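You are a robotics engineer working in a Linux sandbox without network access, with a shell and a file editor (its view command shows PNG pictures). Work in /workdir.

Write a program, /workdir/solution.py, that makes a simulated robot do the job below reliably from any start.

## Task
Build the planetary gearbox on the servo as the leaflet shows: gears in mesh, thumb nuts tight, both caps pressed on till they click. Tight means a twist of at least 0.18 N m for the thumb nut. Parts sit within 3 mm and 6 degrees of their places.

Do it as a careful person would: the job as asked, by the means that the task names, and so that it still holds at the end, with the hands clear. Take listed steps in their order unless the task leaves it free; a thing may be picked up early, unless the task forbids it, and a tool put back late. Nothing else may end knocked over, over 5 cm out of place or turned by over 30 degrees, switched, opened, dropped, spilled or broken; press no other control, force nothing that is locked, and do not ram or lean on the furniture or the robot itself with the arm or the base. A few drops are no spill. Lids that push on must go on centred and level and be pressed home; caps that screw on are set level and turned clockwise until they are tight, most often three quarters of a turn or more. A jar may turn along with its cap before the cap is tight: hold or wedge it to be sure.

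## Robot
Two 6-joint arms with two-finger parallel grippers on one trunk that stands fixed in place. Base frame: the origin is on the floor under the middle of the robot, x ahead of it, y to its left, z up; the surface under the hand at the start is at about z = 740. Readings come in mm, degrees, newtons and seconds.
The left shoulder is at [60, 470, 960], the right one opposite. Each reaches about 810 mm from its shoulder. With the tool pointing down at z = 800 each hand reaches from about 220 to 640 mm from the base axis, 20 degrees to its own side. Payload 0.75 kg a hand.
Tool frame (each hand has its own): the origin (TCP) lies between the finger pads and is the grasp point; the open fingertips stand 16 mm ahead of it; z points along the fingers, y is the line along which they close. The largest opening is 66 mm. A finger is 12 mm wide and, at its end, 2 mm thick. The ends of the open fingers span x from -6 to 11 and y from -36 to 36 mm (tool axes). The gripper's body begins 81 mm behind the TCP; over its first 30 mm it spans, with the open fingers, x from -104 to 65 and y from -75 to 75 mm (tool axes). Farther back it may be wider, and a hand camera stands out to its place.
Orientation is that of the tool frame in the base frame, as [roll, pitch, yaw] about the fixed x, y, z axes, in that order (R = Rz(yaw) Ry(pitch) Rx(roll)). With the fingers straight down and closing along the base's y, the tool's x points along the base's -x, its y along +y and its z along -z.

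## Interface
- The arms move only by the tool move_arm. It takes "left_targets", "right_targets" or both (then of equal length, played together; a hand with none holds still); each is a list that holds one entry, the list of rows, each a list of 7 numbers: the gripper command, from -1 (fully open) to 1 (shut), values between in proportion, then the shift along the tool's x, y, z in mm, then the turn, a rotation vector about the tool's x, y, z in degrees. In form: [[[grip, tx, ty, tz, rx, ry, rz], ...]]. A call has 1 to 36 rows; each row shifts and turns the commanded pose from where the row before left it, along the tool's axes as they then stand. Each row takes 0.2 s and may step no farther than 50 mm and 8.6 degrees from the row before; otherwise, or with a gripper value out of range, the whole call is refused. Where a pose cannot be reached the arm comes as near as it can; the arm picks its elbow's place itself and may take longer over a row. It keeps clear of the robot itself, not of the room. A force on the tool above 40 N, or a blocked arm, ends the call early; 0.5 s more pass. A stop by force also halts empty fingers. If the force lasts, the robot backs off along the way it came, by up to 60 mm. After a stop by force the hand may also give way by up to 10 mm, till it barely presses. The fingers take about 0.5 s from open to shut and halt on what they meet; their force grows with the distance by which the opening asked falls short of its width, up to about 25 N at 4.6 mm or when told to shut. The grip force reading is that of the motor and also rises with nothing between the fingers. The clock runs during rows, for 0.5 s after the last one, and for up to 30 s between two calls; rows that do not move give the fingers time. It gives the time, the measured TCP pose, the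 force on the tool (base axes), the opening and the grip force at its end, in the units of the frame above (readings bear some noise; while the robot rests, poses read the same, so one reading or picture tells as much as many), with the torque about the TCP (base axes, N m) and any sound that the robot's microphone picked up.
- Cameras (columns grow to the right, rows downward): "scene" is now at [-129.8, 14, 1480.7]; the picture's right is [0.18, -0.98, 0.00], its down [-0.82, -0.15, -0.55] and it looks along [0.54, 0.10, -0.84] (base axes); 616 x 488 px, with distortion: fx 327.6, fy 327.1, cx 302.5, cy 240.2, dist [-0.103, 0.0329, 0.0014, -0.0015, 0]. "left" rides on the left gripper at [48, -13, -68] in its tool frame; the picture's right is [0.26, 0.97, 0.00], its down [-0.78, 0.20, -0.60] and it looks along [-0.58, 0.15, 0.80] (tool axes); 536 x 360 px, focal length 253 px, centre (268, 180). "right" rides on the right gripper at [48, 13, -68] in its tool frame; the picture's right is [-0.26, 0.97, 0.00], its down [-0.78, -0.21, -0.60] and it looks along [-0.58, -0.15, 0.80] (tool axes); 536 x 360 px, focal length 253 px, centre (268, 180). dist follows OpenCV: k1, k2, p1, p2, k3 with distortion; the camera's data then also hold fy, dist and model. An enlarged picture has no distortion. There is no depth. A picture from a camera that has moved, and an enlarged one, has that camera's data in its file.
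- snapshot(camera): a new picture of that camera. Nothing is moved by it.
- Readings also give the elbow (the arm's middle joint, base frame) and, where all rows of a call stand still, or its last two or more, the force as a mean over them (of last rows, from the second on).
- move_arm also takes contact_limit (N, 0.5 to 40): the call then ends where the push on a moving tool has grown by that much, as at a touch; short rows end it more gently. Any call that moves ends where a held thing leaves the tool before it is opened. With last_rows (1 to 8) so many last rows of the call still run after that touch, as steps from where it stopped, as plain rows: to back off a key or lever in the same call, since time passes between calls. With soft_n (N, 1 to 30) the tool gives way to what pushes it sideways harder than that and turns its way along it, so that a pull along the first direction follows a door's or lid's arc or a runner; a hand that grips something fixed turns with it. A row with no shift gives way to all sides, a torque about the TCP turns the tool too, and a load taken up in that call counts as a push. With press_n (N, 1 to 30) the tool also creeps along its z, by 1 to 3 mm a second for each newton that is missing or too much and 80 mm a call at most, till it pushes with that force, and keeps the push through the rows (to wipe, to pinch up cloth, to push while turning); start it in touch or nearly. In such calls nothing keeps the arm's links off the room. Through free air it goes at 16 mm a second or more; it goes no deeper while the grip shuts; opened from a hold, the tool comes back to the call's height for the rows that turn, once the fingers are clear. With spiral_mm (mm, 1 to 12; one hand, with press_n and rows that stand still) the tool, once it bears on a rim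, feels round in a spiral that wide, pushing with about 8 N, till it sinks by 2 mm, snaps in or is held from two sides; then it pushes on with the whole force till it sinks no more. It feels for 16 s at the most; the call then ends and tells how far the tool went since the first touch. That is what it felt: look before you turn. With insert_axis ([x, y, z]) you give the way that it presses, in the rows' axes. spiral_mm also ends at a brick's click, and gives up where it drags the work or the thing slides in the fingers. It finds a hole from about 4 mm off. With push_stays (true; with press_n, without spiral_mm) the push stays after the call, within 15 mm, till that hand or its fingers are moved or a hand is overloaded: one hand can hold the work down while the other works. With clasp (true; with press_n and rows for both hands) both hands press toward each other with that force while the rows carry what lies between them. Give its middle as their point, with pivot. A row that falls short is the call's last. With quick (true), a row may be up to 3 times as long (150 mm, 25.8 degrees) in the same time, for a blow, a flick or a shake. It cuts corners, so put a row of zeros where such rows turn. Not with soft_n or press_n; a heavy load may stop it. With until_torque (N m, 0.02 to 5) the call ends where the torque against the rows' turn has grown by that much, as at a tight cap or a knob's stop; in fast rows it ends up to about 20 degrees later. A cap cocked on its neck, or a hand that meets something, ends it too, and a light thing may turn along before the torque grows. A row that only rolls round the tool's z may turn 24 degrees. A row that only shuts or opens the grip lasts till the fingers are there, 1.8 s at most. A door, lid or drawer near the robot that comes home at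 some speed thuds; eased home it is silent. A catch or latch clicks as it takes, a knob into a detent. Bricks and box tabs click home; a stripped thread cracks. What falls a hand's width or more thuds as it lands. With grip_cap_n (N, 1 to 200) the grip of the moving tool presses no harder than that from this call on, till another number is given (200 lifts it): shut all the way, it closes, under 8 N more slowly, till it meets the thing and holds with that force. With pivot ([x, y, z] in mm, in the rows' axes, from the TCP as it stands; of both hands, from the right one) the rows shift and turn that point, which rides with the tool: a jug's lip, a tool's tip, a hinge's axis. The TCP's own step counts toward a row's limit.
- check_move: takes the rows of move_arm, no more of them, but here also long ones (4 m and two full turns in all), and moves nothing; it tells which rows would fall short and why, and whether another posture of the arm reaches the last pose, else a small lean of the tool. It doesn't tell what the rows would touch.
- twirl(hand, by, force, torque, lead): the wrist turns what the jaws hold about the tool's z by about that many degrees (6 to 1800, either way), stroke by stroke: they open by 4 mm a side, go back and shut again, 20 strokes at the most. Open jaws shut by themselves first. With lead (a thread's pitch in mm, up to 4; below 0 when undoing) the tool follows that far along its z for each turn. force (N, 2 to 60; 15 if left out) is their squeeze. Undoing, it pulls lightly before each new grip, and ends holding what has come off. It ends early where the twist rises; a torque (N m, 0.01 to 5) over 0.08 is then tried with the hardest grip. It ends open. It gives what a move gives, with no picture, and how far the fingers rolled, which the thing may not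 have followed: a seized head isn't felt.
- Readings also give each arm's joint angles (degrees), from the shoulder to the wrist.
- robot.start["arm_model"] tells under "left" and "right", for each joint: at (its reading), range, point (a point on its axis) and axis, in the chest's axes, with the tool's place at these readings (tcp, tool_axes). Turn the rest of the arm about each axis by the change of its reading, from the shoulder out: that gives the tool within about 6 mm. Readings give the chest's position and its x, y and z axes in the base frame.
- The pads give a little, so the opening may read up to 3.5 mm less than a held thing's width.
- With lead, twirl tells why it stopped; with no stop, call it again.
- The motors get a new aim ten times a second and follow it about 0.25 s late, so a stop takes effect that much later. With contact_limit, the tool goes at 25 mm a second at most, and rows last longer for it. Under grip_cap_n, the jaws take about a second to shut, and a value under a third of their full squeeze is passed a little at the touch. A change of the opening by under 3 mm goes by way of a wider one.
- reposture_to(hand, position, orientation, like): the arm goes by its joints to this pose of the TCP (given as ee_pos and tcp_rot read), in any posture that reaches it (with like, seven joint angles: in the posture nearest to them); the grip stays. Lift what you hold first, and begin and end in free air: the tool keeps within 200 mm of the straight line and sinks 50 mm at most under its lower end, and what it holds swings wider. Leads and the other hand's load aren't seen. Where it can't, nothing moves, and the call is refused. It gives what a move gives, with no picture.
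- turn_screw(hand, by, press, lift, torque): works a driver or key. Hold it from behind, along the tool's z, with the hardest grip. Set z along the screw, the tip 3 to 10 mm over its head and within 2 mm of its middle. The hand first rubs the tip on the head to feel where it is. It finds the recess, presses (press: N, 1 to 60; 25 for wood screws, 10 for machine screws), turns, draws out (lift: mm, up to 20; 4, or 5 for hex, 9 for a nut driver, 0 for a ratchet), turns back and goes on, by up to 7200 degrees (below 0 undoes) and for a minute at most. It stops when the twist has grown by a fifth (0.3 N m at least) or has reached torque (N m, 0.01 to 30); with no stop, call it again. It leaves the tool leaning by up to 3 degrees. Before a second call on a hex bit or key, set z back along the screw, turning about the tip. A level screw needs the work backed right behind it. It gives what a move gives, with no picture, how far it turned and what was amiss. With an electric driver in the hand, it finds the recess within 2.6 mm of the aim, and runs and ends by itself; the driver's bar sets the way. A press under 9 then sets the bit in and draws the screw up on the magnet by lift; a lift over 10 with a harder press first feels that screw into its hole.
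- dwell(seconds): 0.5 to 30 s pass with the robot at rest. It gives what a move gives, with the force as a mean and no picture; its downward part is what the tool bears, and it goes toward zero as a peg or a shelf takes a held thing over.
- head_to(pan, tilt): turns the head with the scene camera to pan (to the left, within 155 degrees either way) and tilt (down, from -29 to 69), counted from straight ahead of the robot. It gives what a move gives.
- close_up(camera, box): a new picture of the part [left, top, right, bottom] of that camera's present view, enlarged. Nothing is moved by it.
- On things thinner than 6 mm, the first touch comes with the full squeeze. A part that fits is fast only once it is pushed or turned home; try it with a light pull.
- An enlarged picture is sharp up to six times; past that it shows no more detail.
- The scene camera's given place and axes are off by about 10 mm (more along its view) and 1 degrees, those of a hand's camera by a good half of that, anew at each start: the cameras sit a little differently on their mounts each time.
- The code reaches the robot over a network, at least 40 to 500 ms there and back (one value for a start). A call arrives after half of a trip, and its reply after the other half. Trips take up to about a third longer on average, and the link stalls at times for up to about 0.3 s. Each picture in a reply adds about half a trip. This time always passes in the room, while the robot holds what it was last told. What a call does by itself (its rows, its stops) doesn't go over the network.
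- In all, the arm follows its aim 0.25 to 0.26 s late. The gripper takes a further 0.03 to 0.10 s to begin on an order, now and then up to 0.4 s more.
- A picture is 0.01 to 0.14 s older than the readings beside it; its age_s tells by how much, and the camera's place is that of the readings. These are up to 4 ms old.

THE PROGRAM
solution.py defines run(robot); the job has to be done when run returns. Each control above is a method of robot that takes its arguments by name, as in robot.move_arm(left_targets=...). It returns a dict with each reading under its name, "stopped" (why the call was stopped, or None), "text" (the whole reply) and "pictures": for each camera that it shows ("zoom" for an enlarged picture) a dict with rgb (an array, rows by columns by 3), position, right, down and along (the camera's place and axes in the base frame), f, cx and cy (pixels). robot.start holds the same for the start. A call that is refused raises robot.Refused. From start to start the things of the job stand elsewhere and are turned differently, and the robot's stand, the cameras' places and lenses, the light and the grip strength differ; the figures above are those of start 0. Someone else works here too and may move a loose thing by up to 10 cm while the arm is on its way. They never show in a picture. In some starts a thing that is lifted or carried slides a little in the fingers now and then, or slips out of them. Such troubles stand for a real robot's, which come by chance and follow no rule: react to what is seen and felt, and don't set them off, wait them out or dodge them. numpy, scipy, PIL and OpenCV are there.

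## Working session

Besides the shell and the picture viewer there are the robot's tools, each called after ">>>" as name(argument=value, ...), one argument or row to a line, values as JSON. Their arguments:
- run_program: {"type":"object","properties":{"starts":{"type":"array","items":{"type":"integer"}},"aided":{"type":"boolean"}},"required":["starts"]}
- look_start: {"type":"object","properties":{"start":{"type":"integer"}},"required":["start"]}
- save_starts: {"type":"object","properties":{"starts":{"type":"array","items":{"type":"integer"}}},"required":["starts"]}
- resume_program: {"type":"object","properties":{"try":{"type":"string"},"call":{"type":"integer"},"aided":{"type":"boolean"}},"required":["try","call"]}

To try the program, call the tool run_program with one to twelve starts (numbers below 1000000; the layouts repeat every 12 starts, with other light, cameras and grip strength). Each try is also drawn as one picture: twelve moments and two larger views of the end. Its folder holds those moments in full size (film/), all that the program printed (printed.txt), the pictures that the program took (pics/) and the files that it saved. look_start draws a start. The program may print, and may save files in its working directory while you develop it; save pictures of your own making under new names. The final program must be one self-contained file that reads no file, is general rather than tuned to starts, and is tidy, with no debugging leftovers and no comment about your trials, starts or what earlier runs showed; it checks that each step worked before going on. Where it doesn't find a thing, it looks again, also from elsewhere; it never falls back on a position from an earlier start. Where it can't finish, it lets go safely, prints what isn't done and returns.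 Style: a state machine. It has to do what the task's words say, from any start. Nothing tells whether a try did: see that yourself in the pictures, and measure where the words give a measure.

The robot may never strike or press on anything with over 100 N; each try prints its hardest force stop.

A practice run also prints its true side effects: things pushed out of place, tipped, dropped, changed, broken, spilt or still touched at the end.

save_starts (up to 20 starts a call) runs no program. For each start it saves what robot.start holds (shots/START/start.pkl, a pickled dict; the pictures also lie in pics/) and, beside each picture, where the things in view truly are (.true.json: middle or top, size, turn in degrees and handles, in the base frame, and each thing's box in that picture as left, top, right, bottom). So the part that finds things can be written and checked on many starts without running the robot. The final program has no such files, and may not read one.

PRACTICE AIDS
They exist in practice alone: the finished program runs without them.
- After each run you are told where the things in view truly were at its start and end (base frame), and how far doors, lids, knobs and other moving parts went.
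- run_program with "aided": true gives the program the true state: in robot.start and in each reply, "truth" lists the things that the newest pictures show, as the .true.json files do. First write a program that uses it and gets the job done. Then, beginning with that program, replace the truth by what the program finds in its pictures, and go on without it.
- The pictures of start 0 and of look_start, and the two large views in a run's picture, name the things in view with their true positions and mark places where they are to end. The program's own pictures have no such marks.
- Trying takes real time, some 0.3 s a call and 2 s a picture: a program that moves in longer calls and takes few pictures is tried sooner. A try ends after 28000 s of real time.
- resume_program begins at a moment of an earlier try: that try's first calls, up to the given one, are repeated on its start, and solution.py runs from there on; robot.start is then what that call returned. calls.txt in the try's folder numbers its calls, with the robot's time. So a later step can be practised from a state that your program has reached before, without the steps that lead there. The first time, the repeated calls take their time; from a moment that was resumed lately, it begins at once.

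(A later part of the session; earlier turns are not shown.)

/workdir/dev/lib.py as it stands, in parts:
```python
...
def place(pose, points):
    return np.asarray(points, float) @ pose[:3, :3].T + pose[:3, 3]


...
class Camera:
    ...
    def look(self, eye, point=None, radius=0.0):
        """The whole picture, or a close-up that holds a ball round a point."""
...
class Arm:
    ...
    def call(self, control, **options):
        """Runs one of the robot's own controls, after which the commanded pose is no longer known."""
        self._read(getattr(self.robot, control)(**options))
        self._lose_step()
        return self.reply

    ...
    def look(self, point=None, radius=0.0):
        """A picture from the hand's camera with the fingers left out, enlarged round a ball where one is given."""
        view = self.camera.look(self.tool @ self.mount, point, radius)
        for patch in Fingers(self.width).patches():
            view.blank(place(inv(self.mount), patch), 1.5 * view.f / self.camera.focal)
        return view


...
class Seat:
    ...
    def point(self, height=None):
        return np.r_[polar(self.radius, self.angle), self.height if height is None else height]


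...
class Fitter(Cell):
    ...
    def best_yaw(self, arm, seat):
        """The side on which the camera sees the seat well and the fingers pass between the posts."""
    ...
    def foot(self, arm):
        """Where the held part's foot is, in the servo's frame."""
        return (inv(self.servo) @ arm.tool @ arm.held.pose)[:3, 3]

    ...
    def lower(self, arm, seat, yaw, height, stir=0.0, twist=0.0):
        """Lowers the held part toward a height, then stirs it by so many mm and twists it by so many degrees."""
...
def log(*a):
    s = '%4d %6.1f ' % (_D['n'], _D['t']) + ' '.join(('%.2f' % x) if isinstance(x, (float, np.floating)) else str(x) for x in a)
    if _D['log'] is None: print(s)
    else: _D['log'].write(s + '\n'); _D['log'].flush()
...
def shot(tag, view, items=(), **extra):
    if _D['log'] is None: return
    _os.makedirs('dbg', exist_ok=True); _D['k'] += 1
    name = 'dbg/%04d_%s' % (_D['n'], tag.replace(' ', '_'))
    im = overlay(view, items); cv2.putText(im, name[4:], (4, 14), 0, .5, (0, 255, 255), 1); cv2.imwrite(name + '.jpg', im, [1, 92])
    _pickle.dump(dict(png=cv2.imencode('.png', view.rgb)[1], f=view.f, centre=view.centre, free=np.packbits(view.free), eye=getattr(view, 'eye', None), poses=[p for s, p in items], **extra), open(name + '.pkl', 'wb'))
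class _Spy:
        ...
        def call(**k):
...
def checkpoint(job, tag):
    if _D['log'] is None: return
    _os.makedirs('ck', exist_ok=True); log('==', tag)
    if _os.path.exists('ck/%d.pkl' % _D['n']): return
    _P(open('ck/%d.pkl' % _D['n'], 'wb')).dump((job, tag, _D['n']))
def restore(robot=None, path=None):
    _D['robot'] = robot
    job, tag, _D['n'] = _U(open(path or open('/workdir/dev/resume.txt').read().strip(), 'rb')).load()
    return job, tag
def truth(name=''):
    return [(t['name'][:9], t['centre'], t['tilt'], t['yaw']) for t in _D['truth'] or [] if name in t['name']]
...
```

```bash
cd /workdir/dev; cat src/80*
```

```text
# ---------------------------------------------------------------- seeing and handling parts

HEAD_PAN, HEAD_TILT = 10, 50
PARKS = {"left": np.array([330.0, 480.0, 1000.0]), "right": np.array([330.0, -400.0, 1000.0])}
TILES = [(x, y) for x in (350, 620) for y in (380, 100, -180)]


class Load:
    """A part in a hand, with its pose in the tool's frame."""

    def __init__(self, kind, pose, width):
        self.kind, self.pose, self.width = kind, pose, width


class Cell:
    """The robot, what it knows of the scene, and the steps that move loose parts about."""

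    def __init__(self, robot):
        self.robot = robot
        self.arms = self.left, self.right = Arm(robot, "left"), Arm(robot, "right")
        self.scene = Camera(robot, "scene", robot.start["pictures"]["scene"])
        self.eye = self.servo = self.bench = None
        self.carrier, self.mounted, self.parts = 0.0, [], []
        self.reserved = []

    def space(self, without=None):
        return Space(self.bench, self.servo, [part for part in self.parts if part is not without])

    # getting to know the scene

    def calibrate(self):
        """Finds the servo, then the errors of cameras and joints from pictures of it and of the fingers."""
        fingers = {}
        for arm in self.arms:
            arm.synchronise()
            sights = []
            for width in (26, OPEN_WIDTH):
                arm.jaws(width)
                view = arm.camera.look(arm.mount, (0, 0, -6), 14 + 0.3 * width)
                sights.insert(0, (view, Fingers(arm.width)))
            fingers[arm] = fit_fingers(sights, arm.mount)
            log("fingers", fingers[arm].score)  #D
            arm.move(arm.stance(PARKS[arm.side]))
        self.robot.head_to(pan=HEAD_PAN, tilt=HEAD_TILT)
        self.eye = camera_pose(self.robot.snapshot(camera="scene")["pictures"]["scene"])
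        shape = servo_shape()
        view = self.scene.look(self.eye, (480, 100, 745), 400)
        seeds = [frame((x, y, 749), rot("z", yaw)) for x in (400, 520, 640) for y in range(-120, 361, 120) for yaw in range(0, 120, 20)]
        servo = self.eye @ fit_servo(view, seeds, shape, doubt([40, 40, 8, 1, 1, 15]), 80).pose
        close = self.scene.look(self.eye, servo[:3, 3] + (0, 0, 45), 120)
        fit = fit_servo(close, [servo @ frame(axes=rot("z", yaw)) for yaw in range(-60, 60, 6)], shape, doubt([40, 40, 20, 2, 2, 10]), 15)
        servo = self.eye @ fit.pose
        self.scene.grey = view.grey = plate_colour(close, servo)
        calibration = Calibration(self.arms, self.eye, frame(servo[:3, 3], rot("z", bearing(servo[:3, 0]))), fit)
        for arm in self.arms:
            calibration.add_fingers(arm, fingers[arm])
        calibration.solve()
        for arm in self.arms:
            greys = []
            for pose in viewpoints(arm, calibration.servo[:3, 3] + (0, 0, 55), 7 if arm is self.left else 5):
                arm.move(pose)
                near = arm.look(calibration.servo[:3, 3] + (0, 0, 55), 125)
                seen = [inv(near.eye) @ calibration.servo @ frame(axes=rot("z", yaw)) for yaw in (-4, 0, 4)]
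                fit = fit_servo(near, [near.eye @ scaled(pose, factor) for pose in seen for factor in (0.95, 1, 1.05)],
                                shape, doubt([30, 30, 30, 5, 5, 5]), 45)
                log("view", fit.score, fit.share)  #D
                if fit.score > 0.5:
                    calibration.add_servo(arm, arm.joints, fit)
                    greys.append(plate_colour(near, near.eye @ fit.pose))
            arm.camera.grey = np.median(greys, axis=0)
            arm.move(arm.stance(PARKS[arm.side]))
        misses = calibration.solve()
        log("calibration", misses.round(1), calibration.values[12:], calibration.servo[:3, 3])  #D
        self.eye = view.eye = calibration.eye
        self.servo = calibration.servo
        self.bench = Bench(view, self.servo)

    def park(self, arm):
        if norm(arm.tool[:3, 3] - PARKS[arm.side]) > 40:
            self.travel(arm, arm.stance(PARKS[arm.side]))

    def servo_hull(self):
        top = max([PLATE_TOP] + [z + kind.height for kind, (_, _, z) in self.mounted])
        return place(self.servo, drum((67, 0), (SERVO_RADIUS, 38), (SERVO_RADIUS, top)))

    def mask_servo(self, view):
        view.blank(place(inv(view.eye), self.servo_hull()), 2)

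    def survey(self):
        """Looks over the whole bench for loose parts; those that the servo hides are kept in mind."""
        for arm in self.arms:
            self.park(arm)
        found = []
        for x, y in TILES:
            view = self.scene.look(self.eye, (x, y, self.bench.top), 170)
            self.mask_servo(view)
            found += [part for kind in KINDS for part in spot_parts(view, kind, self.bench)]
        found = sift(found, self.eye[:3, 3], 0.2)
        shade = cv2.convexHull(view.pixels(self.servo_hull()).astype(np.float32))
        for old in self.parts:
            again = [part for part in found if part.kind is old.kind and part.apart(old.middle) < 18]
            hidden_by_servo = cv2.pointPolygonTest(shade, view.pixels(old.middle[None])[0].tolist(), True) > -8
            if old.inspected and again and old.pose[2, 2] < 0.99 or hidden_by_servo and not again:
                found = [part for part in found if part not in again] + [old]
        self.parts = found
        log("survey", *["%s%s %.2f;" % (p.kind.name[:7], p.middle.round(), p.score) for p in self.parts])  #D

    # moving about

    def outline(self, arm):
        """The points of a hand and its load, in the tool's frame."""
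        points = hand_points(arm.width)
        return np.vstack([points, place(arm.held.pose, arm.held.kind.hull)]) if arm.held else points

    def travel(self, arm, goal):
        other = self.right if arm is self.left else self.left
        if norm(goal[:3, 3] - PARKS[arm.side]) > 1:
            self.park(other)
        arm.synchronise()
        stops = way(arm, arm.tool, goal, self.space(), self.outline(arm))
        if stops is None:
            raise Trouble("there is no clear way for the hand")
        arm.move(*stops, step=30 if arm.held else 45)

    def inspect(self, arm, part):
        """Looks at a part from close by and notes its pose. Tells whether it is there."""
        kind = part.kind
        view = arm.look(part.middle, kind.radius + 28)
        self.mask_servo(view)
        seen = fit_part(view, kind, view.pixels(part.middle[None])[0], self.bench, 20, True)
        shot("part", view, [(kind.shape, inv(view.eye) @ seen.pose)], kind=kind.name, prior=part.pose)  #D
        log("inspect", kind.name, seen.score, "moved", seen.middle - part.middle, "lean", lean(seen.pose), "z", seen.pose[2, 3] - self.bench.top)  #D
        if seen.score > 0.38:
            part.pose = seen.pose if lean(seen.pose) > 3 else levelled(seen.pose)
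            part.score, part.inspected = seen.score, True
        return seen.score > 0.38

    def pick(self, grasp):
        """Takes a part and lifts it."""
        arm, part = grasp.arm, grasp.part
        arm.grip = 1 - 2 * grasp.opening / OPEN_WIDTH
        self.travel(arm, grasp.backed(HOVER))
        if not self.inspect(arm, part):
            self.parts.remove(part)
            raise Trouble(f"the {part.kind.name} is not where it was seen")
        planned, grasp = grasp, Grasp(arm, part, grasp.yaw, grasp.tilt)
        change = gap(planned.pose, grasp.pose)
        if norm(change[:3]) > 6 or norm(change[3:]) > 5:
            raise Rethink(f"the {part.kind.name} lies otherwise than it seemed")
        self.close_on(grasp)
        self.parts.remove(part)
        arm.move(arm.within_reach(grasp.backed(HOVER)), step=12)

    def close_on(self, grasp):
        """Goes down over a part and grips it."""
        arm, part = grasp.arm, grasp.part
        above = grasp.backed(part.kind.height - part.kind.hold + 7)
        arm.move(above)
        arm.settle(above, 2, 3)
        arm.move(grasp.pose, step=5, ease=2)
        arm.settle(grasp.pose, 0.9 if part.kind is NUT else 1.4, 1.0)
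        arm.jaws(0)
        log("gripped", arm.width, arm.reply[arm.side + "_grasp_force"], gap(grasp.pose, arm.tool))  #D
        if not -5 < arm.width - part.kind.waist < 2:
            arm.jaws(grasp.opening)
            raise Trouble(f"the fingers missed the {part.kind.name}")
        pose = inv(arm.tool) @ part.pose
        pose[1, 3] = (inv(grasp.pose) @ part.pose)[1, 3]
        arm.held = Load(part.kind, pose, arm.width)

    def see_load(self, arm):
        """Measures how the held part sits in the fingers."""
        load = arm.held
        kind = load.kind
        view = arm.look(place(arm.tool @ load.pose, (0, 0, kind.height / 2)), kind.radius + 14)
        grip = frame(place(inv(load.pose), (0, 0, 12)), load.pose[:3, :3].T)
        prior = inv(arm.mount) @ load.pose
        if kind is RING:
            fits = search(view, kind.shape, [prior], doubt([1.5, 0.5, 0.7, 0.7, 2, 2], grip), 6)
        else:
            fits = search(view, kind.shape, [prior @ frame((0, 0, shift)) for shift in (-3, 0, 3)], doubt([2, 0.5, 2, 1, 3, 3], grip), 6)
        shot("load", view, [(kind.shape, fits[0].pose)], kind=kind.name, prior=prior, mount=arm.mount, width=arm.width)  #D
        log("load", fits[0].score, fits[0].share, "shift", carry_over(inv(grip)) @ gap(prior, fits[0].pose), "pose", (arm.mount @ fits[0].pose)[:3, 2:].T.ravel(), "sd", np.sqrt(np.diag(inv(fits[0].info + 1e-3 * np.eye(6)))))  #D
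        load.pose = arm.mount @ fits[0].pose
        return fits[0].score

    def see_servo(self, arm, point, slack=3.0):
        """Measures the servo's pose as this hand's camera sees it near a point of it."""
        view = arm.look(place(self.servo, np.multiply(point, [0.5, 0.5, 0]) + [0, 0, 60]), 70)
        if arm.held:
            for piece in arm.held.kind.pieces[arm.held.kind is COVER:] if arm.held.kind is not RING else ():
                view.blank(place(inv(arm.mount) @ arm.held.pose, piece))
        shape = servo_shape(self.carrier, self.mounted)
        fit = fit_servo(view, [self.servo], shape, doubt([slack, slack, 1.5, 0.4, 0.4, slack], frame(point)), 2 * slack)
        shot("servo", view, [(shape, fit.pose)], prior=self.servo, mounted=[(k.name, p) for k, p in self.mounted])  #D
        log("servo", fit.score, fit.share, "shift", carry_over(frame(-np.array(point))) @ gap(self.servo, view.eye @ fit.pose))  #D
        self.servo = levelled(view.eye @ fit.pose @ frame(point)) @ frame(-np.array(point))
        return fit.score

    def spots(self, part):
        """Level places in the left arm's reach where a part could stand, and the room that other parts leave there."""
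        radius = part.kind.radius
        grid = np.array([(x, y, 0.0) for x in range(230, 640, 12) for y in range(-120, 461, 12)])
        grid[:, 2], inland = self.bench.level(grid), self.bench.inland(grid)
        reach = norm(grid[:, :2] - self.left.shoulder[:2], axis=1)
        keep = ((inland > radius + 8) | (inland < -radius - 10)) & (self.bench.clear(grid) > 18 + radius / 2)
        keep &= (reach > 260) & (reach < 562)
        for centre, width in [(self.servo[:3, 3], SERVO_RADIUS + 22)] + self.reserved:
            keep &= norm(grid[:, :2] - centre[:2], axis=1) > width + max(radius, 14) + 4
        grid = grid[keep]
        rooms = [norm(grid[:, :2] - other.middle[:2], axis=1) - other.kind.radius - radius for other in self.parts if other is not part]
        return grid, np.array(rooms + [np.full(len(grid), 99.0)])

    def landing(self, arm, part, grip, start):
        """The cost and the tool's pose for standing a part, held at the pose `grip`, in a free place; or None."""
        space, (spots, rooms) = self.space(part), self.spots(part)
        spots, room = spots[rooms.min(axis=0) > 10], rooms.min(axis=0)[rooms.min(axis=0) > 10]
        costs = 0.02 * norm(spots - start[:3, 3], axis=1) + 0.25 * np.maximum(36 - room, 0)
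        points, roll = hand_points(part.kind.waist + 12), arm.solve(start)[5]
        chosen, found = [], []
        for k in np.argsort(costs):
            if len(chosen) < 24 and arm.distance(spots[k]) < 720 and all(norm(spots[k] - spot) > 30 for spot in chosen):
                poses = [frame(spots[k], rot("z", yaw)) @ inv(grip) for yaw in range(0, 360, 15)]
                poses = [(max(awkwardness(arm, pose), awkwardness(arm, backed(pose, HOVER))), pose) for pose in poses]
                poses = [(cost + costs[k] + space.crowding(pose, points) + 0.01 * abs(arm.solve(pose)[5] - roll), pose)
                         for cost, pose in poses if cost < np.inf]
                found += poses
                chosen += [spots[k]] * bool(poses)
        points = np.vstack([points, place(grip, part.kind.hull)])
        for cost, pose in sorted(found, key=lambda option: option[0])[:30]:
            if way(arm, start, backed(pose, 24), space, points):
                return cost, pose
        return None

    def plan_ferry(self, part):
        """The best grasp, of either arm, with which a part can be stood in a free place."""
        space, best = self.space(part), None
        options = [grasp for arm in self.arms for grasp in grasps(arm, part, space, (0, 12, 24, 34, 42, 49, 55, -24, -42))]
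        tried = []
        for grasp in sorted(options, key=lambda grasp: grasp.cost):
            if best and grasp.cost + 6 > best[0] or tried.count((grasp.arm, grasp.tilt)) > 1:
                continue
            tried.append((grasp.arm, grasp.tilt))
            landing = self.landing(grasp.arm, part, inv(grasp.pose) @ part.pose, grasp.backed(HOVER))
            if landing and (not best or grasp.cost + landing[0] < best[0]):
                best = grasp.cost + landing[0], grasp
        return best

    def put_down(self, arm):
        """Stands the held part in a free place."""
        load = arm.held
        part = Part(load.kind, arm.tool @ load.pose)
        landing = self.landing(arm, part, load.pose, arm.tool)
        if not landing:
            raise Trouble(f"there is no place for the {load.kind.name}")
        spot = levelled(landing[1] @ load.pose)
        log("landing", landing[0], spot[:3, 3], arm.solve(landing[1]))  #D
        self.travel(arm, backed(landing[1], 24))
        self.see_load(arm)
        goal = spot @ inv(load.pose)
        arm.move(raised(goal, 6))
        arm.settle(raised(goal, 6), 3, 2, 2)
        arm.move(raised(goal, -2), step=2)
        log("put down", gap(goal, arm.tool), arm.force)  #D
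        part.pose = levelled(arm.tool @ load.pose)
        part.pose[2, 3] = spot[2, 3]
        arm.jaws(load.kind.waist + 12)
        arm.held = None
        self.parts.append(part)
        arm.move(arm.within_reach(backed(arm.tool, HOVER)), step=15)
```

```bash
cd /workdir/dev; cat src/85* src/90*; cat build.py; cat sub.py; ls . exp; cat debug*.py 2>/dev/null
```

```text
# ---------------------------------------------------------------- working on the servo

class Seat:
    """Where a part belongs in the servo's frame, and the height of its foot at which it meets what it goes on."""

    def __init__(self, kind, radius, angle, height, entry):
        self.kind, self.radius, self.angle, self.height, self.entry = kind, radius, angle, height, entry

    def point(self, height=None):
        return np.r_[polar(self.radius, self.angle), self.height if height is None else height]


PINS, STUDS = (0, 120, 240), (60, 180, 300)
SEATS = ([Seat(RING, 0, 0, PLATE_TOP, CARRIER_TOP)]
         + [Seat(BUSH, PIN_CIRCLE, angle, CARRIER_TOP, PIN_TOP) for angle in PINS]
         + [Seat(PLANET, PIN_CIRCLE, angle, 49.5, PIN_TOP) for angle in PINS]
         + [Seat(SUN, 0, 0, 49.3, SHAFT_TOP), Seat(MAGNET, 0, 0, 80.5, SHAFT_TOP)]
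         + [Seat(SLEEVE, STUD_CIRCLE, angle, PLATE_TOP, STUD_TOP) for angle in STUDS]
         + [Seat(COVER, 0, 0, 74.0, STUD_TOP)]
         + [Seat(NUT, STUD_CIRCLE, angle, 78.5, STUD_TOP) for angle in STUDS]
         + [Seat(ENCODER, 0, 0, 84.0, 95.4)])


class Fitter(Cell):
    """The steps that move the servo and put parts on it."""

    def stud_reach(self, centre):
        """How far the left arm must reach for the farthest stud, with the servo at a place."""
        return max(self.left.distance(centre + self.servo[:3, :3] @ np.r_[polar(STUD_CIRCLE, angle), 0]) for angle in STUDS)

    def lane(self, goal):
        """The discs (centre, radius) that must be free of parts for the servo to slide to a goal and be worked on."""
        return [(point, SERVO_RADIUS - 4) for point in np.linspace(self.servo[:3, 3], goal, 5)] + [(goal, SERVO_RADIUS + 18)]

    def in_the_way(self, discs):
        return [part for part in self.parts if any(part.apart(centre) < radius + max(part.kind.radius, 14) for centre, radius in discs)]

    def working_place(self):
        """A place on the board, with few parts in the way, where the left hand reaches all studs from straight above."""
        foot = self.servo[:3, 3]
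        goals = [foot + np.r_[polar(length, angle), 0] for length in range(10, 200, 4) for angle in range(0, 360, 5)]
        goals = [goal for goal in goals if self.bench.inland(goal) > 58 and 560 < self.stud_reach(goal) < 572]
        if not goals:
            raise Trouble("the servo has no place within reach")
        return min(goals, key=lambda goal: norm(goal - foot) + sum(15 + part.kind.radius for part in self.in_the_way(self.lane(goal))))

    def brace_board(self, arm):
        """Presses the board down with the shut fingers, so that it stays where it is."""
        space, points = self.space(), hand_points(0)
        spots = place(self.bench.board, [(x, y, 12) for x in range(-320, 321, 20) for y in range(-320, 321, 20)])
        poses = [arm.stance(spot, tilt) for spot in spots[self.bench.inland(spots) > 20] for tilt in (0, 15)]
        pose = min((pose for pose in poses if arm.reaches(raised(pose, HOVER), 6)),
                   key=lambda pose: 0.05 * arm.distance(pose[:3, 3]) - min(space.gap_to_things(place(pose, points)), 30))
        arm.grip = 1
        self.travel(arm, raised(pose, 20))
        arm.move(raised(pose, -5), step=4)
        log("brace", pose[:3, 3], arm.tool[:3, 3], arm.force)  #D

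    def shift_servo(self, goal, height, waist):
        """Slides the servo over the board to a new place, by a post in its middle."""
        arm, helper = self.left, self.right
        arm.grip = 1 - 2 * (waist + 16) / OPEN_WIDTH
        tilt = 15 if max(arm.distance(goal), arm.distance(self.servo[:3, 3])) > 555 else 0
        self.travel(arm, backed(arm.stance(place(self.servo, (0, 0, height)), tilt), 50))
        self.see_servo(arm, (0, 0, height))
        self.brace_board(helper)
        grip = arm.stance(place(self.servo, (0, 0, height)), tilt)
        arm.move(backed(grip, 32))
        arm.settle(backed(grip, 32), 2, 2, 2)
        arm.move(grip, step=8)
        arm.jaws(0)
        start, run = arm.tool, np.r_[goal[:2] - self.servo[:2, 3], 0]
        run *= 1 + 5 / norm(run)
        arm.follow([arm.solve(frame(run * share + (0, 0, 4)) @ start) for share in np.linspace(0, 1, int(norm(run) / 4) + 2)[1:]], still=2)
        moved = arm.tool[:3, 3] - start[:3, 3]
        log("shifted", run, moved, arm.force, truth("servo"), truth("ring"))  #D
        arm.move(frame(moved) @ start)
        self.servo = frame(moved * (1, 1, 0)) @ self.servo
        arm.jaws(waist + 16)
        arm.move(backed(arm.tool, 50), step=15)
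        helper.move(raised(helper.tool, 40), step=15)
        self.see_servo(arm, (0, 0, height), 8)

    def tool_at(self, arm, seat, yaw, height):
        """The tool's pose that holds the part's foot at a height over its seat, with the camera on the side `yaw`."""
        load = arm.held
        spin = yaw - bearing(inv(load.pose)[:3, 0])
        spin = 120 * round(spin / 120) if load.kind is COVER else spin
        return self.servo @ frame(seat.point(height), rot("z", spin)) @ inv(load.pose)

    def best_yaw(self, arm, seat):
        """The side on which the camera sees the seat well and the fingers pass between the posts."""
        def cost(yaw):
            pose = self.tool_at(arm, seat, yaw, seat.entry + 12)
            if seat.kind is RING:
                fault = abs(abs(wrap(bearing((inv(self.servo) @ pose)[:3, 3]), 120)) - 37)
            else:
                fault = 0.2 * abs(wrap(yaw - seat.angle - 180) if seat.radius else wrap(yaw, 60))
            return fault + awkwardness(arm, pose)
        return min(range(-180, 180, 5), key=cost)

    def foot(self, arm):
        """Where the held part's foot is, in the servo's frame."""
        return (inv(self.servo) @ arm.tool @ arm.held.pose)[:3, 3]

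    def line_up(self, arm, seat):
        """Brings the held part just over its post. Returns the side of the camera."""
        yaw = self.best_yaw(arm, seat)
        clear = max(seat.entry, SHAFT_TOP if seat.kind is RING else 0)
        self.travel(arm, self.tool_at(arm, seat, yaw, clear + 16))
        self.see_load(arm)
        self.see_servo(arm, seat.point(seat.entry))
        for height in sorted({clear + 4, seat.entry + 4}, reverse=True):
            over = self.tool_at(arm, seat, yaw, height)
            arm.move(over, step=5, ease=2)
            arm.settle(over, 0.8 if height == seat.entry + 4 else 2, 1.8)
        return yaw

    def lower(self, arm, seat, yaw, height, stir=0.0, twist=0.0):
        """Lowers the held part toward a height, then stirs it by so many mm and twists it by so many degrees."""
        start = self.foot(arm)[2]
        poses = [self.tool_at(arm, seat, yaw, z) for z in np.linspace(start, height, int(abs(start - height) / 2) + 2)[1:]]
        for angle in range(30, 721, 30) if stir else ():
            swell = min(angle, 720 - angle, 180) / 180
            poses.append(frame((*polar(stir * swell, angle), 0))
                         @ self.tool_at(arm, seat, yaw + twist * np.sin(np.radians(angle / 2)), height))
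        if not arm.follow([arm.solve(pose) for pose in poses], still=2):
            raise Trouble(f"the {seat.kind.name} met something hard")
        log("lower", seat.kind.name, height, stir, "foot", self.foot(arm) - seat.point(0), "lean", lean(arm.tool @ arm.held.pose), arm.force, arm.width)  #D

    def work_down(self, arm, seat, yaw, floor):
        """Lowers the held part by light pushes, and wiggles it where it sticks. Tells whether it got down to a height."""
        stuck = 0
        while self.foot(arm)[2] > floor + 0.5:
            if stuck > 3:
                return False
            before = self.foot(arm)[2]
            aim = max(before - (6 if stuck else 9), floor - 3.5)
            self.lower(arm, seat, yaw, aim, 1.2 * stuck, 8 * stuck * (seat.kind in (PLANET, SUN)))
            stuck = stuck + 1 if self.foot(arm)[2] > aim + 2.5 and (not stuck or self.foot(arm)[2] > before - 2) else 0
        return True

    def let_go(self, arm):
        arm.jaws(arm.held.kind.waist + 8)
        arm.held = None
        arm.move(raised(arm.tool, 40), step=10)

    def see_seated(self, arm, seat):
        """How far over its seat the part shows on its post, or None where it does not show there."""
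        self.see_servo(arm, seat.point())
        kind = seat.kind
        view = arm.look(place(self.servo, seat.point(seat.height + kind.height / 2)), kind.radius + 20)
        solids = [(x - seat.point()[0], y - seat.point()[1], radius, bottom, top)
                  for x, y, radius, bottom, top in servo_shape(self.carrier, self.mounted).solids]
        found = []
        for height in np.arange(seat.height - 1.5, seat.entry + 2, 1.5):
            shape = Shape(kind.bodies, kind.blockers + [(x, y, r, low - height, high - height) for x, y, r, low, high in solids],
                          kind.shape.spacing)
            prior = inv(view.eye) @ self.servo @ frame(seat.point(height))
            found.append((refine([(view, shape)], prior, prior, doubt([0.4, 0.4, 1.5, 0.7, 0.7, 0.5]), (3, 2, 1.5, 1)), shape))
        fit, shape = max(found, key=lambda option: option[0].evidence)
        offset = (inv(self.servo) @ view.eye @ fit.pose)[:3, 3] - seat.point()
        shot("seated", view, [(shape, fit.pose)], kind=kind.name, servo=self.servo)  #D
        log("seated", kind.name, fit.score, fit.evidence, likeness(view, kind, fit.pose), offset, lean(view.eye @ fit.pose))  #D
        return offset[2] if fit.score > 0.45 else None
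# ---------------------------------------------------------------- the job

class Job(Fitter):
    """The state machine. Each state is a method `on_<name>` that returns the name of the next one."""

    def __init__(self, robot):
        super().__init__(robot)
        self.todo = list(SEATS)
        self.home = self.goal = self.grasp = self.after_pick = None
        self.troubles = 0

    def run(self, state="calibrate"):
        while state != "end":
            checkpoint(self, state)  #D
            try:
                state = getattr(self, "on_" + state)()
            except Rethink as news:
                log("rethink", news)  #D
                state = "decide"
            except (Trouble, self.robot.Refused) as trouble:
                log("TROUBLE", trouble)  #D
                self.troubles += 1
                state = "recover" if self.troubles < 4 else "end"

    def on_calibrate(self):
        self.calibrate()
        self.home = self.servo[:3, 3]
        return "survey"

    def on_survey(self):
        self.survey()
        return "decide"

    def on_decide(self):
        if not self.todo:
            return "finish"
        seat = self.todo[0]
        self.goal = self.servo_goal(seat)
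        if self.goal is not None:
            self.reserved = self.lane(self.goal)
            blockers = self.in_the_way(self.reserved)
            return self.ferry(blockers[0]) if blockers else "shift"
        self.reserved = []
        parts = sorted((part for part in self.parts if part.kind is seat.kind), key=lambda part: -part.score)
        parts = parts[:sum(other.kind is seat.kind for other in self.todo)]
        if not parts:
            raise Trouble(f"no {seat.kind.name} is to be seen")
        direct = [grasp for part in parts for grasp in grasps(self.left, part, self.space(part), [0])[:1]]
        if direct and min(grasp.cost for grasp in direct) < 25:
            self.grasp, self.after_pick = min(direct, key=lambda grasp: grasp.cost - 10 * grasp.part.score), "fit"
            return "pick"
        spots, rooms = self.spots(parts[0])
        if rooms.min(axis=0).max() < 16:
            spot = spots[np.argmin((rooms < 20).sum(axis=0) + 0.002 * norm(spots - parts[0].middle, axis=1))]
            self.reserved = [(spot, seat.kind.radius + 20)]
            return self.ferry([part for part in self.in_the_way(self.reserved) if part is not parts[0]][0])
        return self.ferry(parts[0])

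    def servo_goal(self, seat):
        """Where the servo has to be slid before a seat is filled, or None. For the last one it goes back home."""
        foot = self.servo[:3, 3]
        if seat.kind is not ENCODER:
            return self.working_place() if self.stud_reach(foot) > 584 else None
        inward = np.r_[(self.left.shoulder - self.home)[:2], 0] / self.left.distance(self.home)
        goal = self.home + inward * max(0, self.left.distance(self.home) - 572)
        return goal if norm((goal - foot)[:2]) > 14 else None

    def ferry(self, part):
        plan = self.plan_ferry(part)
        if not plan:
            raise Trouble(f"the {part.kind.name} cannot be brought within reach")
        self.grasp, self.after_pick = plan[1], "land"
        return "pick"

    def on_shift(self):
        covered = any(kind is COVER for kind, _ in self.mounted)
        self.shift_servo(self.goal, *((98, COVER.waist) if covered else (80, 8)))
        return "survey"

    def on_pick(self):
        log("grasp", self.grasp.arm.side, self.grasp.part.kind.name, self.grasp.part.middle, self.grasp.yaw, self.grasp.tilt, self.grasp.cost, self.after_pick)  #D
        self.pick(self.grasp)
        return self.after_pick

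    def on_land(self):
        self.put_down(self.grasp.arm)
        return "decide"

    def on_fit(self):
        arm, seat = self.left, self.todo[0]
        yaw = self.line_up(arm, seat)
        if seat.kind in (MAGNET, ENCODER, NUT):  #D
            checkpoint(self, "lined")  #D
            return "end"  #D
        if not self.work_down(arm, seat, yaw, seat.height) and self.foot(arm)[2] > seat.entry - 4:
            raise Trouble(f"the {seat.kind.name} does not go on")
        self.let_go(arm)
        return "check"

    def on_check(self):
        seat = self.todo[0]
        height = self.see_seated(self.left, seat)
        log(truth("servo"), truth(seat.kind.name))  #D
        if height is None or height > 2:
            raise Trouble(f"the {seat.kind.name} is not in its seat")
        self.mounted.append((seat.kind, seat.point()))
        self.todo.pop(0)
        return "decide"

    def on_recover(self):
        return "end"

    def on_finish(self):
        for arm in self.arms:
            self.park(arm)
        return "end"


def run(robot):
    Job(robot).run()
import sys,glob,re
mode=sys.argv[1] if len(sys.argv)>1 else 'debug'
out=[]
for f in sorted(glob.glob('/workdir/dev/src/*.py')):
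    out.append(open(f).read().strip('\n'))
s='\n\n\n'.join(out)+'\n'
if mode=='final':
    s=''.join(l for l in s.splitlines(True) if not l.rstrip().endswith('#D'))
else:
    s+='\n\n'+open('/workdir/dev/debug.py').read()
    if mode=='exp': s+='\n\n'+open(f'/workdir/dev/exp/{sys.argv[2]}.py').read()
    s+='\nrun=wrap_run(run)\n' if mode!='lib' else ''
compile(s,'solution.py','exec')
open('/workdir/dev/lib.py' if mode=='lib' else '/workdir/solution.py','w').write(s)
print(mode,len(s.splitlines()),'lines')
def sub(f,a,b,n=1):
    f='/workdir/dev/src/'+[x for x in __import__('os').listdir('/workdir/dev/src') if x.startswith(f)][0]
    s=open(f).read(); assert s.count(a)>=1,(f,a); assert n==0 or s.count(a)==1,('many',f,a); open(f,'w').write(s.replace(a,b))
def cut(f,a,b,new):
    """replace from the start of a up to (not including) b; b=None -> end"""
    f='/workdir/dev/src/'+[x for x in __import__('os').listdir('/workdir/dev/src') if x.startswith(f)][0]
    s=open(f).read(); i=s.index(a); j=len(s) if b is None else s.index(b,i+1); open(f,'w').write(s[:i]+new+s[j:])
.:
base0.py
base1.py
build.py
cal6.pkl
d6.py
debug.py
dm.py
exp
k0.py
lay.py
lg.sh
lib.py
mont.py
resume.txt
servo_ba.py
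servo_ba2.py
src
sub.py
sur6.pkl
t_cal.py
t_col.py
t_fing.py
t_kin.py
t_lag.py
t_load.py
t_noise.py
t_parts.py
t_plan.py
t_post.py
t_servo.py
t_sur.py
v0.py
vis.py

exp:
collect.py
e1.py
e2.py
e3.py
e4.py
e5.py
e6.py
e7.py
e8.py
r.py
import time as _time, pickle as _pickle, traceback as _tb, os as _os
np.set_printoptions(precision=2, suppress=True, linewidth=220)
_D = dict(t=0.0, n=0, log=None, pics=[], truth=None, k=0)
def log(*a):
    s = '%4d %6.1f ' % (_D['n'], _D['t']) + ' '.join(('%.2f' % x) if isinstance(x, (float, np.floating)) else str(x) for x in a)
    if _D['log'] is None: print(s)
    else: _D['log'].write(s + '\n'); _D['log'].flush()
def overlay(view, items, sc=1):
    im = cv2.resize(np.ascontiguousarray(view.rgb[:, :, ::-1]), None, fx=sc, fy=sc, interpolation=cv2.INTER_CUBIC)
    for k, (shape, pose) in enumerate(items):
        px = view.trace(shape, pose)[1]
        for u in ((px[view.usable(px)] + .5) * sc - .5).round().astype(int):
            im[u[1], u[0]] = [(255, 0, 255), (0, 255, 0), (255, 255, 0)][k % 3]
    return im
def shot(tag, view, items=(), **extra):
    if _D['log'] is None: return
    _os.makedirs('dbg', exist_ok=True); _D['k'] += 1
    name = 'dbg/%04d_%s' % (_D['n'], tag.replace(' ', '_'))
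    im = overlay(view, items); cv2.putText(im, name[4:], (4, 14), 0, .5, (0, 255, 255), 1); cv2.imwrite(name + '.jpg', im, [1, 92])
    _pickle.dump(dict(png=cv2.imencode('.png', view.rgb)[1], f=view.f, centre=view.centre, free=np.packbits(view.free), eye=getattr(view, 'eye', None), poses=[p for s, p in items], **extra), open(name + '.pkl', 'wb'))
class _Spy:
    def __init__(s, r): s._r = r; s.start = r.start; s.Refused = r.Refused; _D['truth'] = r.start.get('truth'); s._f = open('replies.txt', 'w')
    def __getattr__(s, name):
        def call(**k):
            _D['n'] += 1
            try: r = getattr(s._r, name)(**k)
            except s._r.Refused as e:
                log('REFUSED', name, e); _D['n'] -= 1; raise
            _D['t'] = r.get('time_s', _D['t'])
            if r.get('truth'): _D['truth'] = r['truth']
            odd = [l for l in r['text'].splitlines() if not l.startswith(('time_s', 'left_', 'right_', 'chest', 'head pan', 'left joints', 'right joints', 'taken')) and 'it has an f' not in l]
            if odd: log('  >>', name, ' | '.join(odd))
            s._f.write('%d %s %s\n%s\n' % (_D['n'], name, {a: (np.round(b, 2).tolist() if 'targets' in a else b) for a, b in k.items()}, r['text'])); s._f.flush()
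            return r
        return call
class _P(_pickle.Pickler):
    def persistent_id(s, o):
        if isinstance(o, _Spy): return '_robot'
        if isinstance(o, Seat): return SEATS.index(o)
        if isinstance(o, (type, Kind)):
            for k, v in globals().items():
                if v is o and (isinstance(o, Kind) or o.__module__ == Kind.__module__): return k
class _U(_pickle.Unpickler):
    def persistent_load(s, k): return SEATS[k] if isinstance(k, int) else _D.get('robot') if k == '_robot' else globals()[k]
def checkpoint(job, tag):
    if _D['log'] is None: return
    _os.makedirs('ck', exist_ok=True); log('==', tag)
    if _os.path.exists('ck/%d.pkl' % _D['n']): return
    _P(open('ck/%d.pkl' % _D['n'], 'wb')).dump((job, tag, _D['n']))
def restore(robot=None, path=None):
    _D['robot'] = robot
    job, tag, _D['n'] = _U(open(path or open('/workdir/dev/resume.txt').read().strip(), 'rb')).load()
    return job, tag
def truth(name=''):
    return [(t['name'][:9], t['centre'], t['tilt'], t['yaw']) for t in _D['truth'] or [] if name in t['name']]
def wrap_run(inner):
    def outer(robot):
        _D['log'] = open('log.txt', 'w'); t0 = _time.time(); c0 = _time.process_time()
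        try: inner(_Spy(robot))
        except Exception:
            log(_tb.format_exc()); print(_tb.format_exc()[-700:])
        log('real %.0f s, cpu %.0f s' % (_time.time() - t0, _time.process_time() - c0))
    return outer
```

```bash
cd /workdir/dev; cat exp/e8.py; echo ------; cat exp/r.py; cat lg.sh; echo -----; ./lg.sh 016 2>/dev/null | cut -c1-260 | head -150
```

```text
def run(robot):
    c,tag=restore(robot); L=c.left; seat=c.todo[0]; yaw=c.best_yaw(L,seat)
    for h in (88,84,80,76,72,68,64,60,56,52):
        c.lower(L,seat,yaw,h) if h>82 else L.follow([L.solve(c.tool_at(L,seat,yaw,z)) for z in (h+2,h)],still=2)
        log(h,c.foot(L),L.force,L.width)
        if 'click' in L.reply['text'] or L.reply['stopped']: break
    c.see_load(L); log(c.foot(L))
    L.move(c.tool_at(L,seat,yaw,c.foot(L)[2]))
    c.let_go(L); c.see_seated(L,seat); log(truth('magnet'))
    c.mounted.append((seat.kind, seat.point())); c.todo.pop(0)
    c.run('decide')
------
def run(robot):
    c,tag=restore(robot); c.troubles=0; c.run('decide' if tag=='pick' else tag)
#!/bin/bash
# lg.sh RUN [from call] [extra pattern to drop]
awk -v a=${2:-0} '$1+0>=a || $1!~/^[0-9]+$/' /workdir/runs/$1/log.txt | grep -v "settle\|==${3:+\\|$3}" | cut -c1-${W:-190}
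-----
```

View /workdir/start0/pics/000_scene.png

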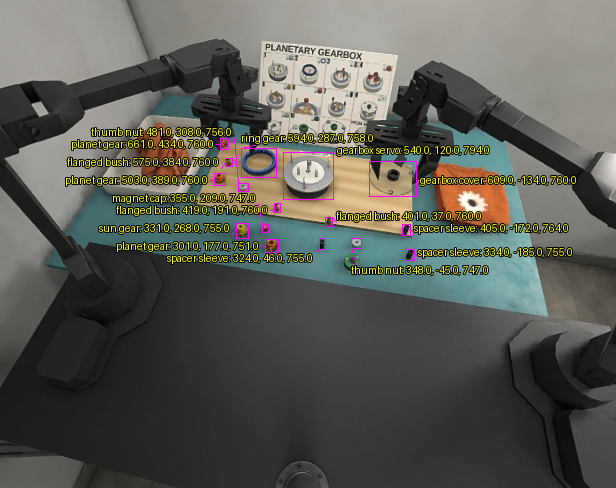

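```bash
cd /workdir/dev; ./lg.sh 016_start0 | cut -c1-220 | head -120; tail -5 ../runs/016_start0/calls.txt
```

```text
 290  508.3 lower magnet cap 88 0.00 foot [ 0.27 -0.8  87.79] lean 0.10 [ 0.8 -0.8  1.4] 17.10
 290  508.3 88 [ 0.27 -0.8  87.79] [ 0.8 -0.8  1.4] 17.10
 291  509.8 lower magnet cap 84 0.00 foot [ 0.54 -0.43 82.67] lean 0.18 [ 0.1 -0.4  1.4] 17.10
 291  509.8 84 [ 0.54 -0.43 82.67] [ 0.1 -0.4  1.4] 17.10
 292  511.3   >> move_arm heard: snap
 292  511.3 80 [ 0.52 -0.08 80.35] [-1.5  0.7  8.8] 17.10
 293  512.8 76 [ 0.63 -0.12 80.22] [-5.3  3.1 10.6] 17.10
 294  514.4 72 [ 0.76 -0.38 80.08] [-4.8  4.8 13.9] 17.10
 295  515.9 68 [ 1.43 -2.14 77.57] [-3.5  3.5 14.6] 16.50
 296  517.4 64 [ 1.79 -2.31 76.8 ] [-5.7  3.9 19.5] 16.50
 297  519.0 60 [ 2.03 -2.42 76.74] [-9.2  6.7 24.8] 16.50
 298  520.5 56 [ 2.83 -2.9  76.43] [-11.2   7.7  30.2] 16.50
 299  522.0 52 [ 4.72 -4.36 76.49] [-11.8   8.1  35.6] 16.50
 300  522.0 load 0.84 0.60 shift [ 2.1  -0.05 -3.77  0.26  2.16 -0.08] pose [-0.04 -0.   -1.    4.88  0.07 15.08] sd [ 0.19  0.15  0.29  0.66  0.49 31.62]
 300  522.0 [ 3.37 -2.25 80.26]
 301  523.5   >> move_arm heard: pop
 304  526.8 servo 0.59 0.82 shift [ 2.47 -2.37  0.14  0.37  0.05  0.02]
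 305  526.8 seated magnet cap 0.77 116.35 1.00 [0.57 0.38 0.91] 0.43
 305  526.8 [('magnet ca', [476.0, 162.0, 837.0], 0, -66.0)]
 305  526.8 grasp left spacer sleeve [325.38  52.25 753.43] -57.56 0 0.19 fit
 308  531.8 inspect spacer sleeve 0.85 moved [-0.2  -0.94  0.3 ] lean 0.31 z -9.07
 312  538.2 gripped 13.80 24.70 [-0.92 -1.3  -0.17  0.04 -0.11 -0.32]
 316  549.3 load 0.74 0.60 shift [-0.3   0.23 -0.81  0.22 -0.33  0.38] pose [ 0.    0.   -1.    2.04  0.16 34.36] sd [ 0.15  0.12  0.37  0.27  0.22 31.62]
 317  549.3 servo 0.63 0.29 shift [ 0.7  -0.31 -0.55  0.41 -0.03 -0.87]
 319  554.3 lower spacer sleeve 80.00 0.00 foot [ 0.97 -1.5  84.88] lean 0.40 [-0.5  0.5 10.9] 13.80
 320  561.0 lower spacer sleeve 78.88 1.20 foot [ 1.57 -1.66 85.12] lean 0.60 [ 1.8 -1.5  2.7] 13.80
 321  567.8 lower spacer sleeve 79.12 2.40 foot [-0.24  1.07 78.25] lean 0.53 [ 0.  -0.8 -1.5] 13.80
 322  569.9 lower spacer sleeve 69.25 0.00 foot [ 0.64  0.85 69.47] lean 0.17 [-1.1  1.   1.1] 13.80
 323  572.0 lower spacer sleeve 60.47 0.00 foot [ 0.47  0.87 60.49] lean 0.43 [-0.6  1.9  2. ] 13.80
 324  574.1 lower spacer sleeve 51.49 0.00 foot [ 0.23  0.84 51.12] lean 0.36 [-2.2  2.6  3. ] 13.80
 325  576.2 lower spacer sleeve 42.12 0.00 foot [ 0.03  0.7  42.8 ] lean 0.32 [-1.5  2.2  6.5] 13.80
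 328  579.3 servo 0.63 0.32 shift [ 0.71  0.12 -0.3   0.05 -0.09 -0.61]
 329  579.3 seated spacer sleeve 0.69 97.98 0.75 [-1.01  0.19 -0.43] 0.72
 329  579.3 [('gearbox s', [476.0, 162.0, 794.0], 0, -83.0)] [('spacer sl', [334.0, -185.0, 755.0], 0, -152.0), ('spacer sl', [501.0, 221.0, 808.0], 0, -160.0), ('spacer sl', [409.0, -173.0,
 329  579.3 grasp right spacer sleeve [ 336.82 -179.8   753.39] 46.34 0 0.04 land
 334  591.6 inspect spacer sleeve 0.87 moved [1.47 0.06 0.28] lean 0.36 z -9.14
 338  598.0 gripped 13.90 25.40 [ 0.37  1.37 -0.22  0.08  0.04 -0.18]
 339  600.4 landing 4.51 [338.    24.   738.81] [59.58 56.65 52.75  0.95 72.13 -0.76]
 342  604.9 load 0.81 0.61 shift [ 0.33 -0.11  0.84  0.46 -0.23 -0.07] pose [ 0.    0.01 -1.    1.34 -0.3  36.07] sd [ 0.14  0.08  0.35  0.22  0.22 31.62]
 345  610.2 put down [ 1.08  1.22  0.76 -0.03  0.44  0.01] [-1.4 -2.4  7. ]
 347  614.5 grasp left spacer sleeve [336.25  23.4  753.81] -58.25 0 0.22 fit
 352  625.9 inspect spacer sleeve 0.85 moved [ 1.62  0.24 -0.07] lean 0.36 z -9.07
 356  631.9 gripped 14.00 24.80 [-1.57  0.77  0.1  -0.19 -0.26 -0.09]
 360  641.1 load 0.79 0.64 shift [-0.6   0.16 -0.39 -0.94 -0.58  0.38] pose [ 0.01 -0.01 -1.    2.41  0.56 34.53] sd [ 0.13  0.12  0.35  0.24  0.21 31.62]
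 361  641.1 servo 0.77 0.29 shift [-0.46 -2.27  0.1   0.36 -0.57  0.95]
 364  647.7 lower spacer sleeve 81.41 0.00 foot [ 0.72 -0.18 80.38] lean 0.25 [-1.4  0.7  2.4] 14.00
 365  649.9 lower spacer sleeve 71.38 0.00 foot [ 0.73 -0.58 70.62] lean 0.33 [0.3 0.2 1.7] 14.00
 366  652.0 lower spacer sleeve 61.62 0.00 foot [ 0.83 -0.21 61.04] lean 0.25 [0.9 0.  1. ] 14.00
 367  654.1 lower spacer sleeve 52.04 0.00 foot [ 0.33 -0.3  50.91] lean 0.28 [-1.3  0.7  0.6] 14.00
 368  656.2 lower spacer sleeve 41.91 0.00 foot [ 0.55 -0.47 43.67] lean 0.11 [-0.8  1.5 10. ] 14.00
 371  659.5 servo 0.71 0.29 shift [ 0.79  1.47  0.78  0.52 -0.3  -0.98]
 372  659.5 seated spacer sleeve 0.84 136.82 0.74 [-0.18 -1.14 -1.27] 0.31
 372  659.5 [('gearbox s', [476.0, 162.0, 794.0], 0, -83.0)] [('spacer sl', [412.0, 155.0, 808.0], 0, 109.0), ('spacer sl', [501.0, 221.0, 808.0], 0, -160.0), ('spacer sl', [409.0, -173.0, 7
 372  659.5 grasp right spacer sleeve [ 407.4  -165.5   762.44] 41.23 0 0.04 land
 378  677.1 inspect spacer sleeve 0.83 moved [ 5.97 -1.18 -0.44] lean 0.34 z -0.81
 378  677.1 rethink the spacer sleeve lies otherwise than it seemed
 378  677.1 grasp right spacer sleeve [ 413.45 -166.71  761.99] 40.62 0 0.04 land
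 381  680.5 inspect spacer sleeve 0.79 moved [-0.2  -0.08 -0.02] lean 0.29 z -0.84
 384  686.0 gripped 13.70 24.80 [ 0.3   0.    0.16  0.02 -0.15 -0.36]
 385  688.3 landing 4.32 [374.    12.   738.81] [55.84 58.93 48.24  1.02 74.17  1.01]
 388  692.9 load 0.77 0.58 shift [-0.09 -0.15  0.26  0.47 -0.33 -0.13] pose [ 0.    0.01 -1.    1.07 -0.34 35.11] sd [ 0.15  0.07  0.36  0.23  0.23 31.62]
 391  697.8 put down [-0.98  0.6   0.87  0.01 -0.01  0.03] [-2.  -0.7  1.6]
 393  701.3 grasp left spacer sleeve [374.06  13.15 753.81] -55.49 0 0.22 fit
 398  712.4 inspect spacer sleeve 0.82 moved [ 1.46  0.11 -0.2 ] lean 0.31 z -9.20
 406  723.0 gripped 13.70 24.60 [ 0.43 -0.32 -0.07  0.09 -0.17 -0.65]
 410  729.6 load 0.81 0.58 shift [-0.21  0.31 -0.52 -0.2  -0.28  0.22] pose [ 0.   -0.01 -1.    0.84  0.4  34.55] sd [ 0.15  0.11  0.36  0.25  0.22 31.62]
 411  729.6 servo 0.68 0.29 shift [ 1.59  0.66 -0.47  0.37 -0.47  1.56]
 415  736.9 lower spacer sleeve 81.65 0.00 foot [ 0.32  0.25 81.76] lean 0.07 [-0.1 -0.2  0.1] 13.70
 416  739.0 lower spacer sleeve 72.76 0.00 foot [ 0.2  -0.1  74.23] lean 0.10 [ 3.9 -0.1  1.2] 13.70
 417  741.2 lower spacer sleeve 65.23 0.00 foot [ 0.25 -0.01 65.92] lean 0.29 [ 2.4 -2.6  0.5] 13.70
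 418  743.3 lower spacer sleeve 56.92 0.00 foot [ 0.22  0.07 58.29] lean 0.25 [ 0.6 -0.6  2. ] 13.70
 419  745.4 lower spacer sleeve 49.29 0.00 foot [ 0.17  0.2  50.09] lean 0.18 [0.1 1.4 2.2] 13.70
 420  747.5 lower spacer sleeve 41.09 0.00 foot [ 0.22  0.2  43.13] lean 0.13 [-3.1  1.7  4. ] 13.70
 423  751.0 servo 0.64 0.39 shift [-1.22  0.49  0.25  0.35 -0.17 -0.82]
 424  751.0 seated spacer sleeve 0.84 135.43 0.78 [ 0.87  0.36 -1.11] 0.14
 424  751.0 [('gearbox s', [475.0, 162.0, 794.0], 0, -83.0)] [('spacer sl', [412.0, 155.0, 808.0], 0, 109.0), ('spacer sl', [501.0, 221.0, 808.0], 0, -160.0), ('spacer sl', [513.0, 111.0, 80
 424  751.0 grasp right cover [ 610.93 -125.82  757.82] 31.99 24 3.65 land
 429  762.9 inspect cover 0.89 moved [ 4.38 -0.33 -0.53] lean 0.18 z -1.21
 435  771.9 gripped 35.50 24.60 [-1.05  0.26  0.99  0.17 -0.19  0.22]
 436  774.2 landing 10.12 [314.    96.   738.81] [ 60.58  54.79  62.25  19.63  45.31 -44.11]
 439  780.7 load 0.84 0.45 shift [-0.31 -0.09 -0.05  0.06 -0.21  0.06] pose [-0.41 -0.   -0.91  8.66 -0.09 23.46] sd [0.12 0.18 0.13 0.18 0.14 0.26]
 442  785.5 put down [-0.45 -0.23  0.68 -0.15 -0.09 -0.03] [-2.8 -3.9  5. ]
 444  789.8 grasp left cover [314.11  96.74 749.51] -85.74 0 1.12 fit
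 449  802.8 inspect cover 0.87 moved [ 2.88 -0.27  0.69] lean 0.40 z -8.31
 453  809.5 gripped 35.20 25.10 [ 1.46  0.32  0.63  0.14 -0.02  0.17]
 457  817.7 load 0.83 0.45 shift [ 0.1   0.04  0.1  -0.05 -0.13  0.22] pose [ 0.   -0.   -1.    0.12  0.05 23.47] sd [0.11 0.12 0.12 0.18 0.18 0.38]
 458  817.7 servo 0.56 0.49 shift [ 0.4   0.15  0.12 -0.12  0.07  0.01]
 460  822.9 lower cover 80.30 0.00 foot [-1.17 -0.63 82.5 ] lean 0.20 [ 0.5 -0.3  1.8] 35.00
 461  825.0 lower cover 73.50 0.00 foot [-0.34 -0.09 74.88] lean 0.49 [ 1.2 -0.6  1.6] 35.00
 462  826.7 lower cover 70.50 0.00 foot [-0.26 -0.21 73.36] lean 0.33 [-1.5 -0.2  4.7] 35.00
 465  830.0 servo 0.52 0.77 shift [ 0.01 -0.07 -0.31 -0.07  0.27  0.07]
 466  830.0 seated cover 0.86 274.13 0.94 [-0.82  0.33 -0.78] 0.33
 466  830.0 [('gearbox s', [475.0, 162.0, 794.0], 0, -83.0)] [('gearbox c', [474.0, 163.0, 834.0], 0, 36.0)]
 466  830.0 grasp left thumb nut [349.62 -38.54 745.74] -60.33 0 0.48 fit
 469  835.5 inspect thumb nut 0.73 moved [-0.   -0.05  1.63] lean 0.75 z -7.44
 479  848.5 gripped 24.80 24.90 [-0.73 -0.29 -1.38  0.03 -0.58  0.18]
 483  859.6 load 0.74 0.70 shift [ 0.09  0.05 -0.33  0.43  0.54 -0.03] pose [-0.02  0.01 -1.    1.13 -0.03 21.53] sd [ 0.21  0.19  0.28  0.58  0.65 31.62]
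 484  859.6 servo 0.64 0.34 shift [-0.47  0.38 -0.23 -0.13 -0.19 -0.33]
 490  868.5 real 590 s, cpu 11 s
486 863.9 s move_arm
487 865.1 s move_arm
488 866.2 s move_arm
489 867.3 s move_arm
490 868.5 s move_arm
```

```bash
cd /workdir/dev; cat > exp/e9.py <<'EOF'
def run(robot):
    c,tag=restore(robot); L=c.left; seat=c.todo[0]; yaw=c.best_yaw(L,seat)
    log(yaw, c.foot(L)-seat.point(0), L.joints)
    for h in (87,84,81):
        c.lower(L,seat,yaw,h)
    log(truth())
    for k in range(3):
        r=L.call('twirl',hand='left',by=720,force=15,torque=0.3,lead=1.0)
        log(r['text'])
        log('foot',c.foot(L)-seat.point(0),L.joints)
        v=L.look(place(c.servo,seat.point(90)),45); shot('nut',v)
        log(truth())
        checkpoint(c,'tw')
EOF
echo /workdir/runs/016_start0/ck/490.pkl > resume.txt; python3 build.py exp e9
```

```text
exp 1747 lines
```

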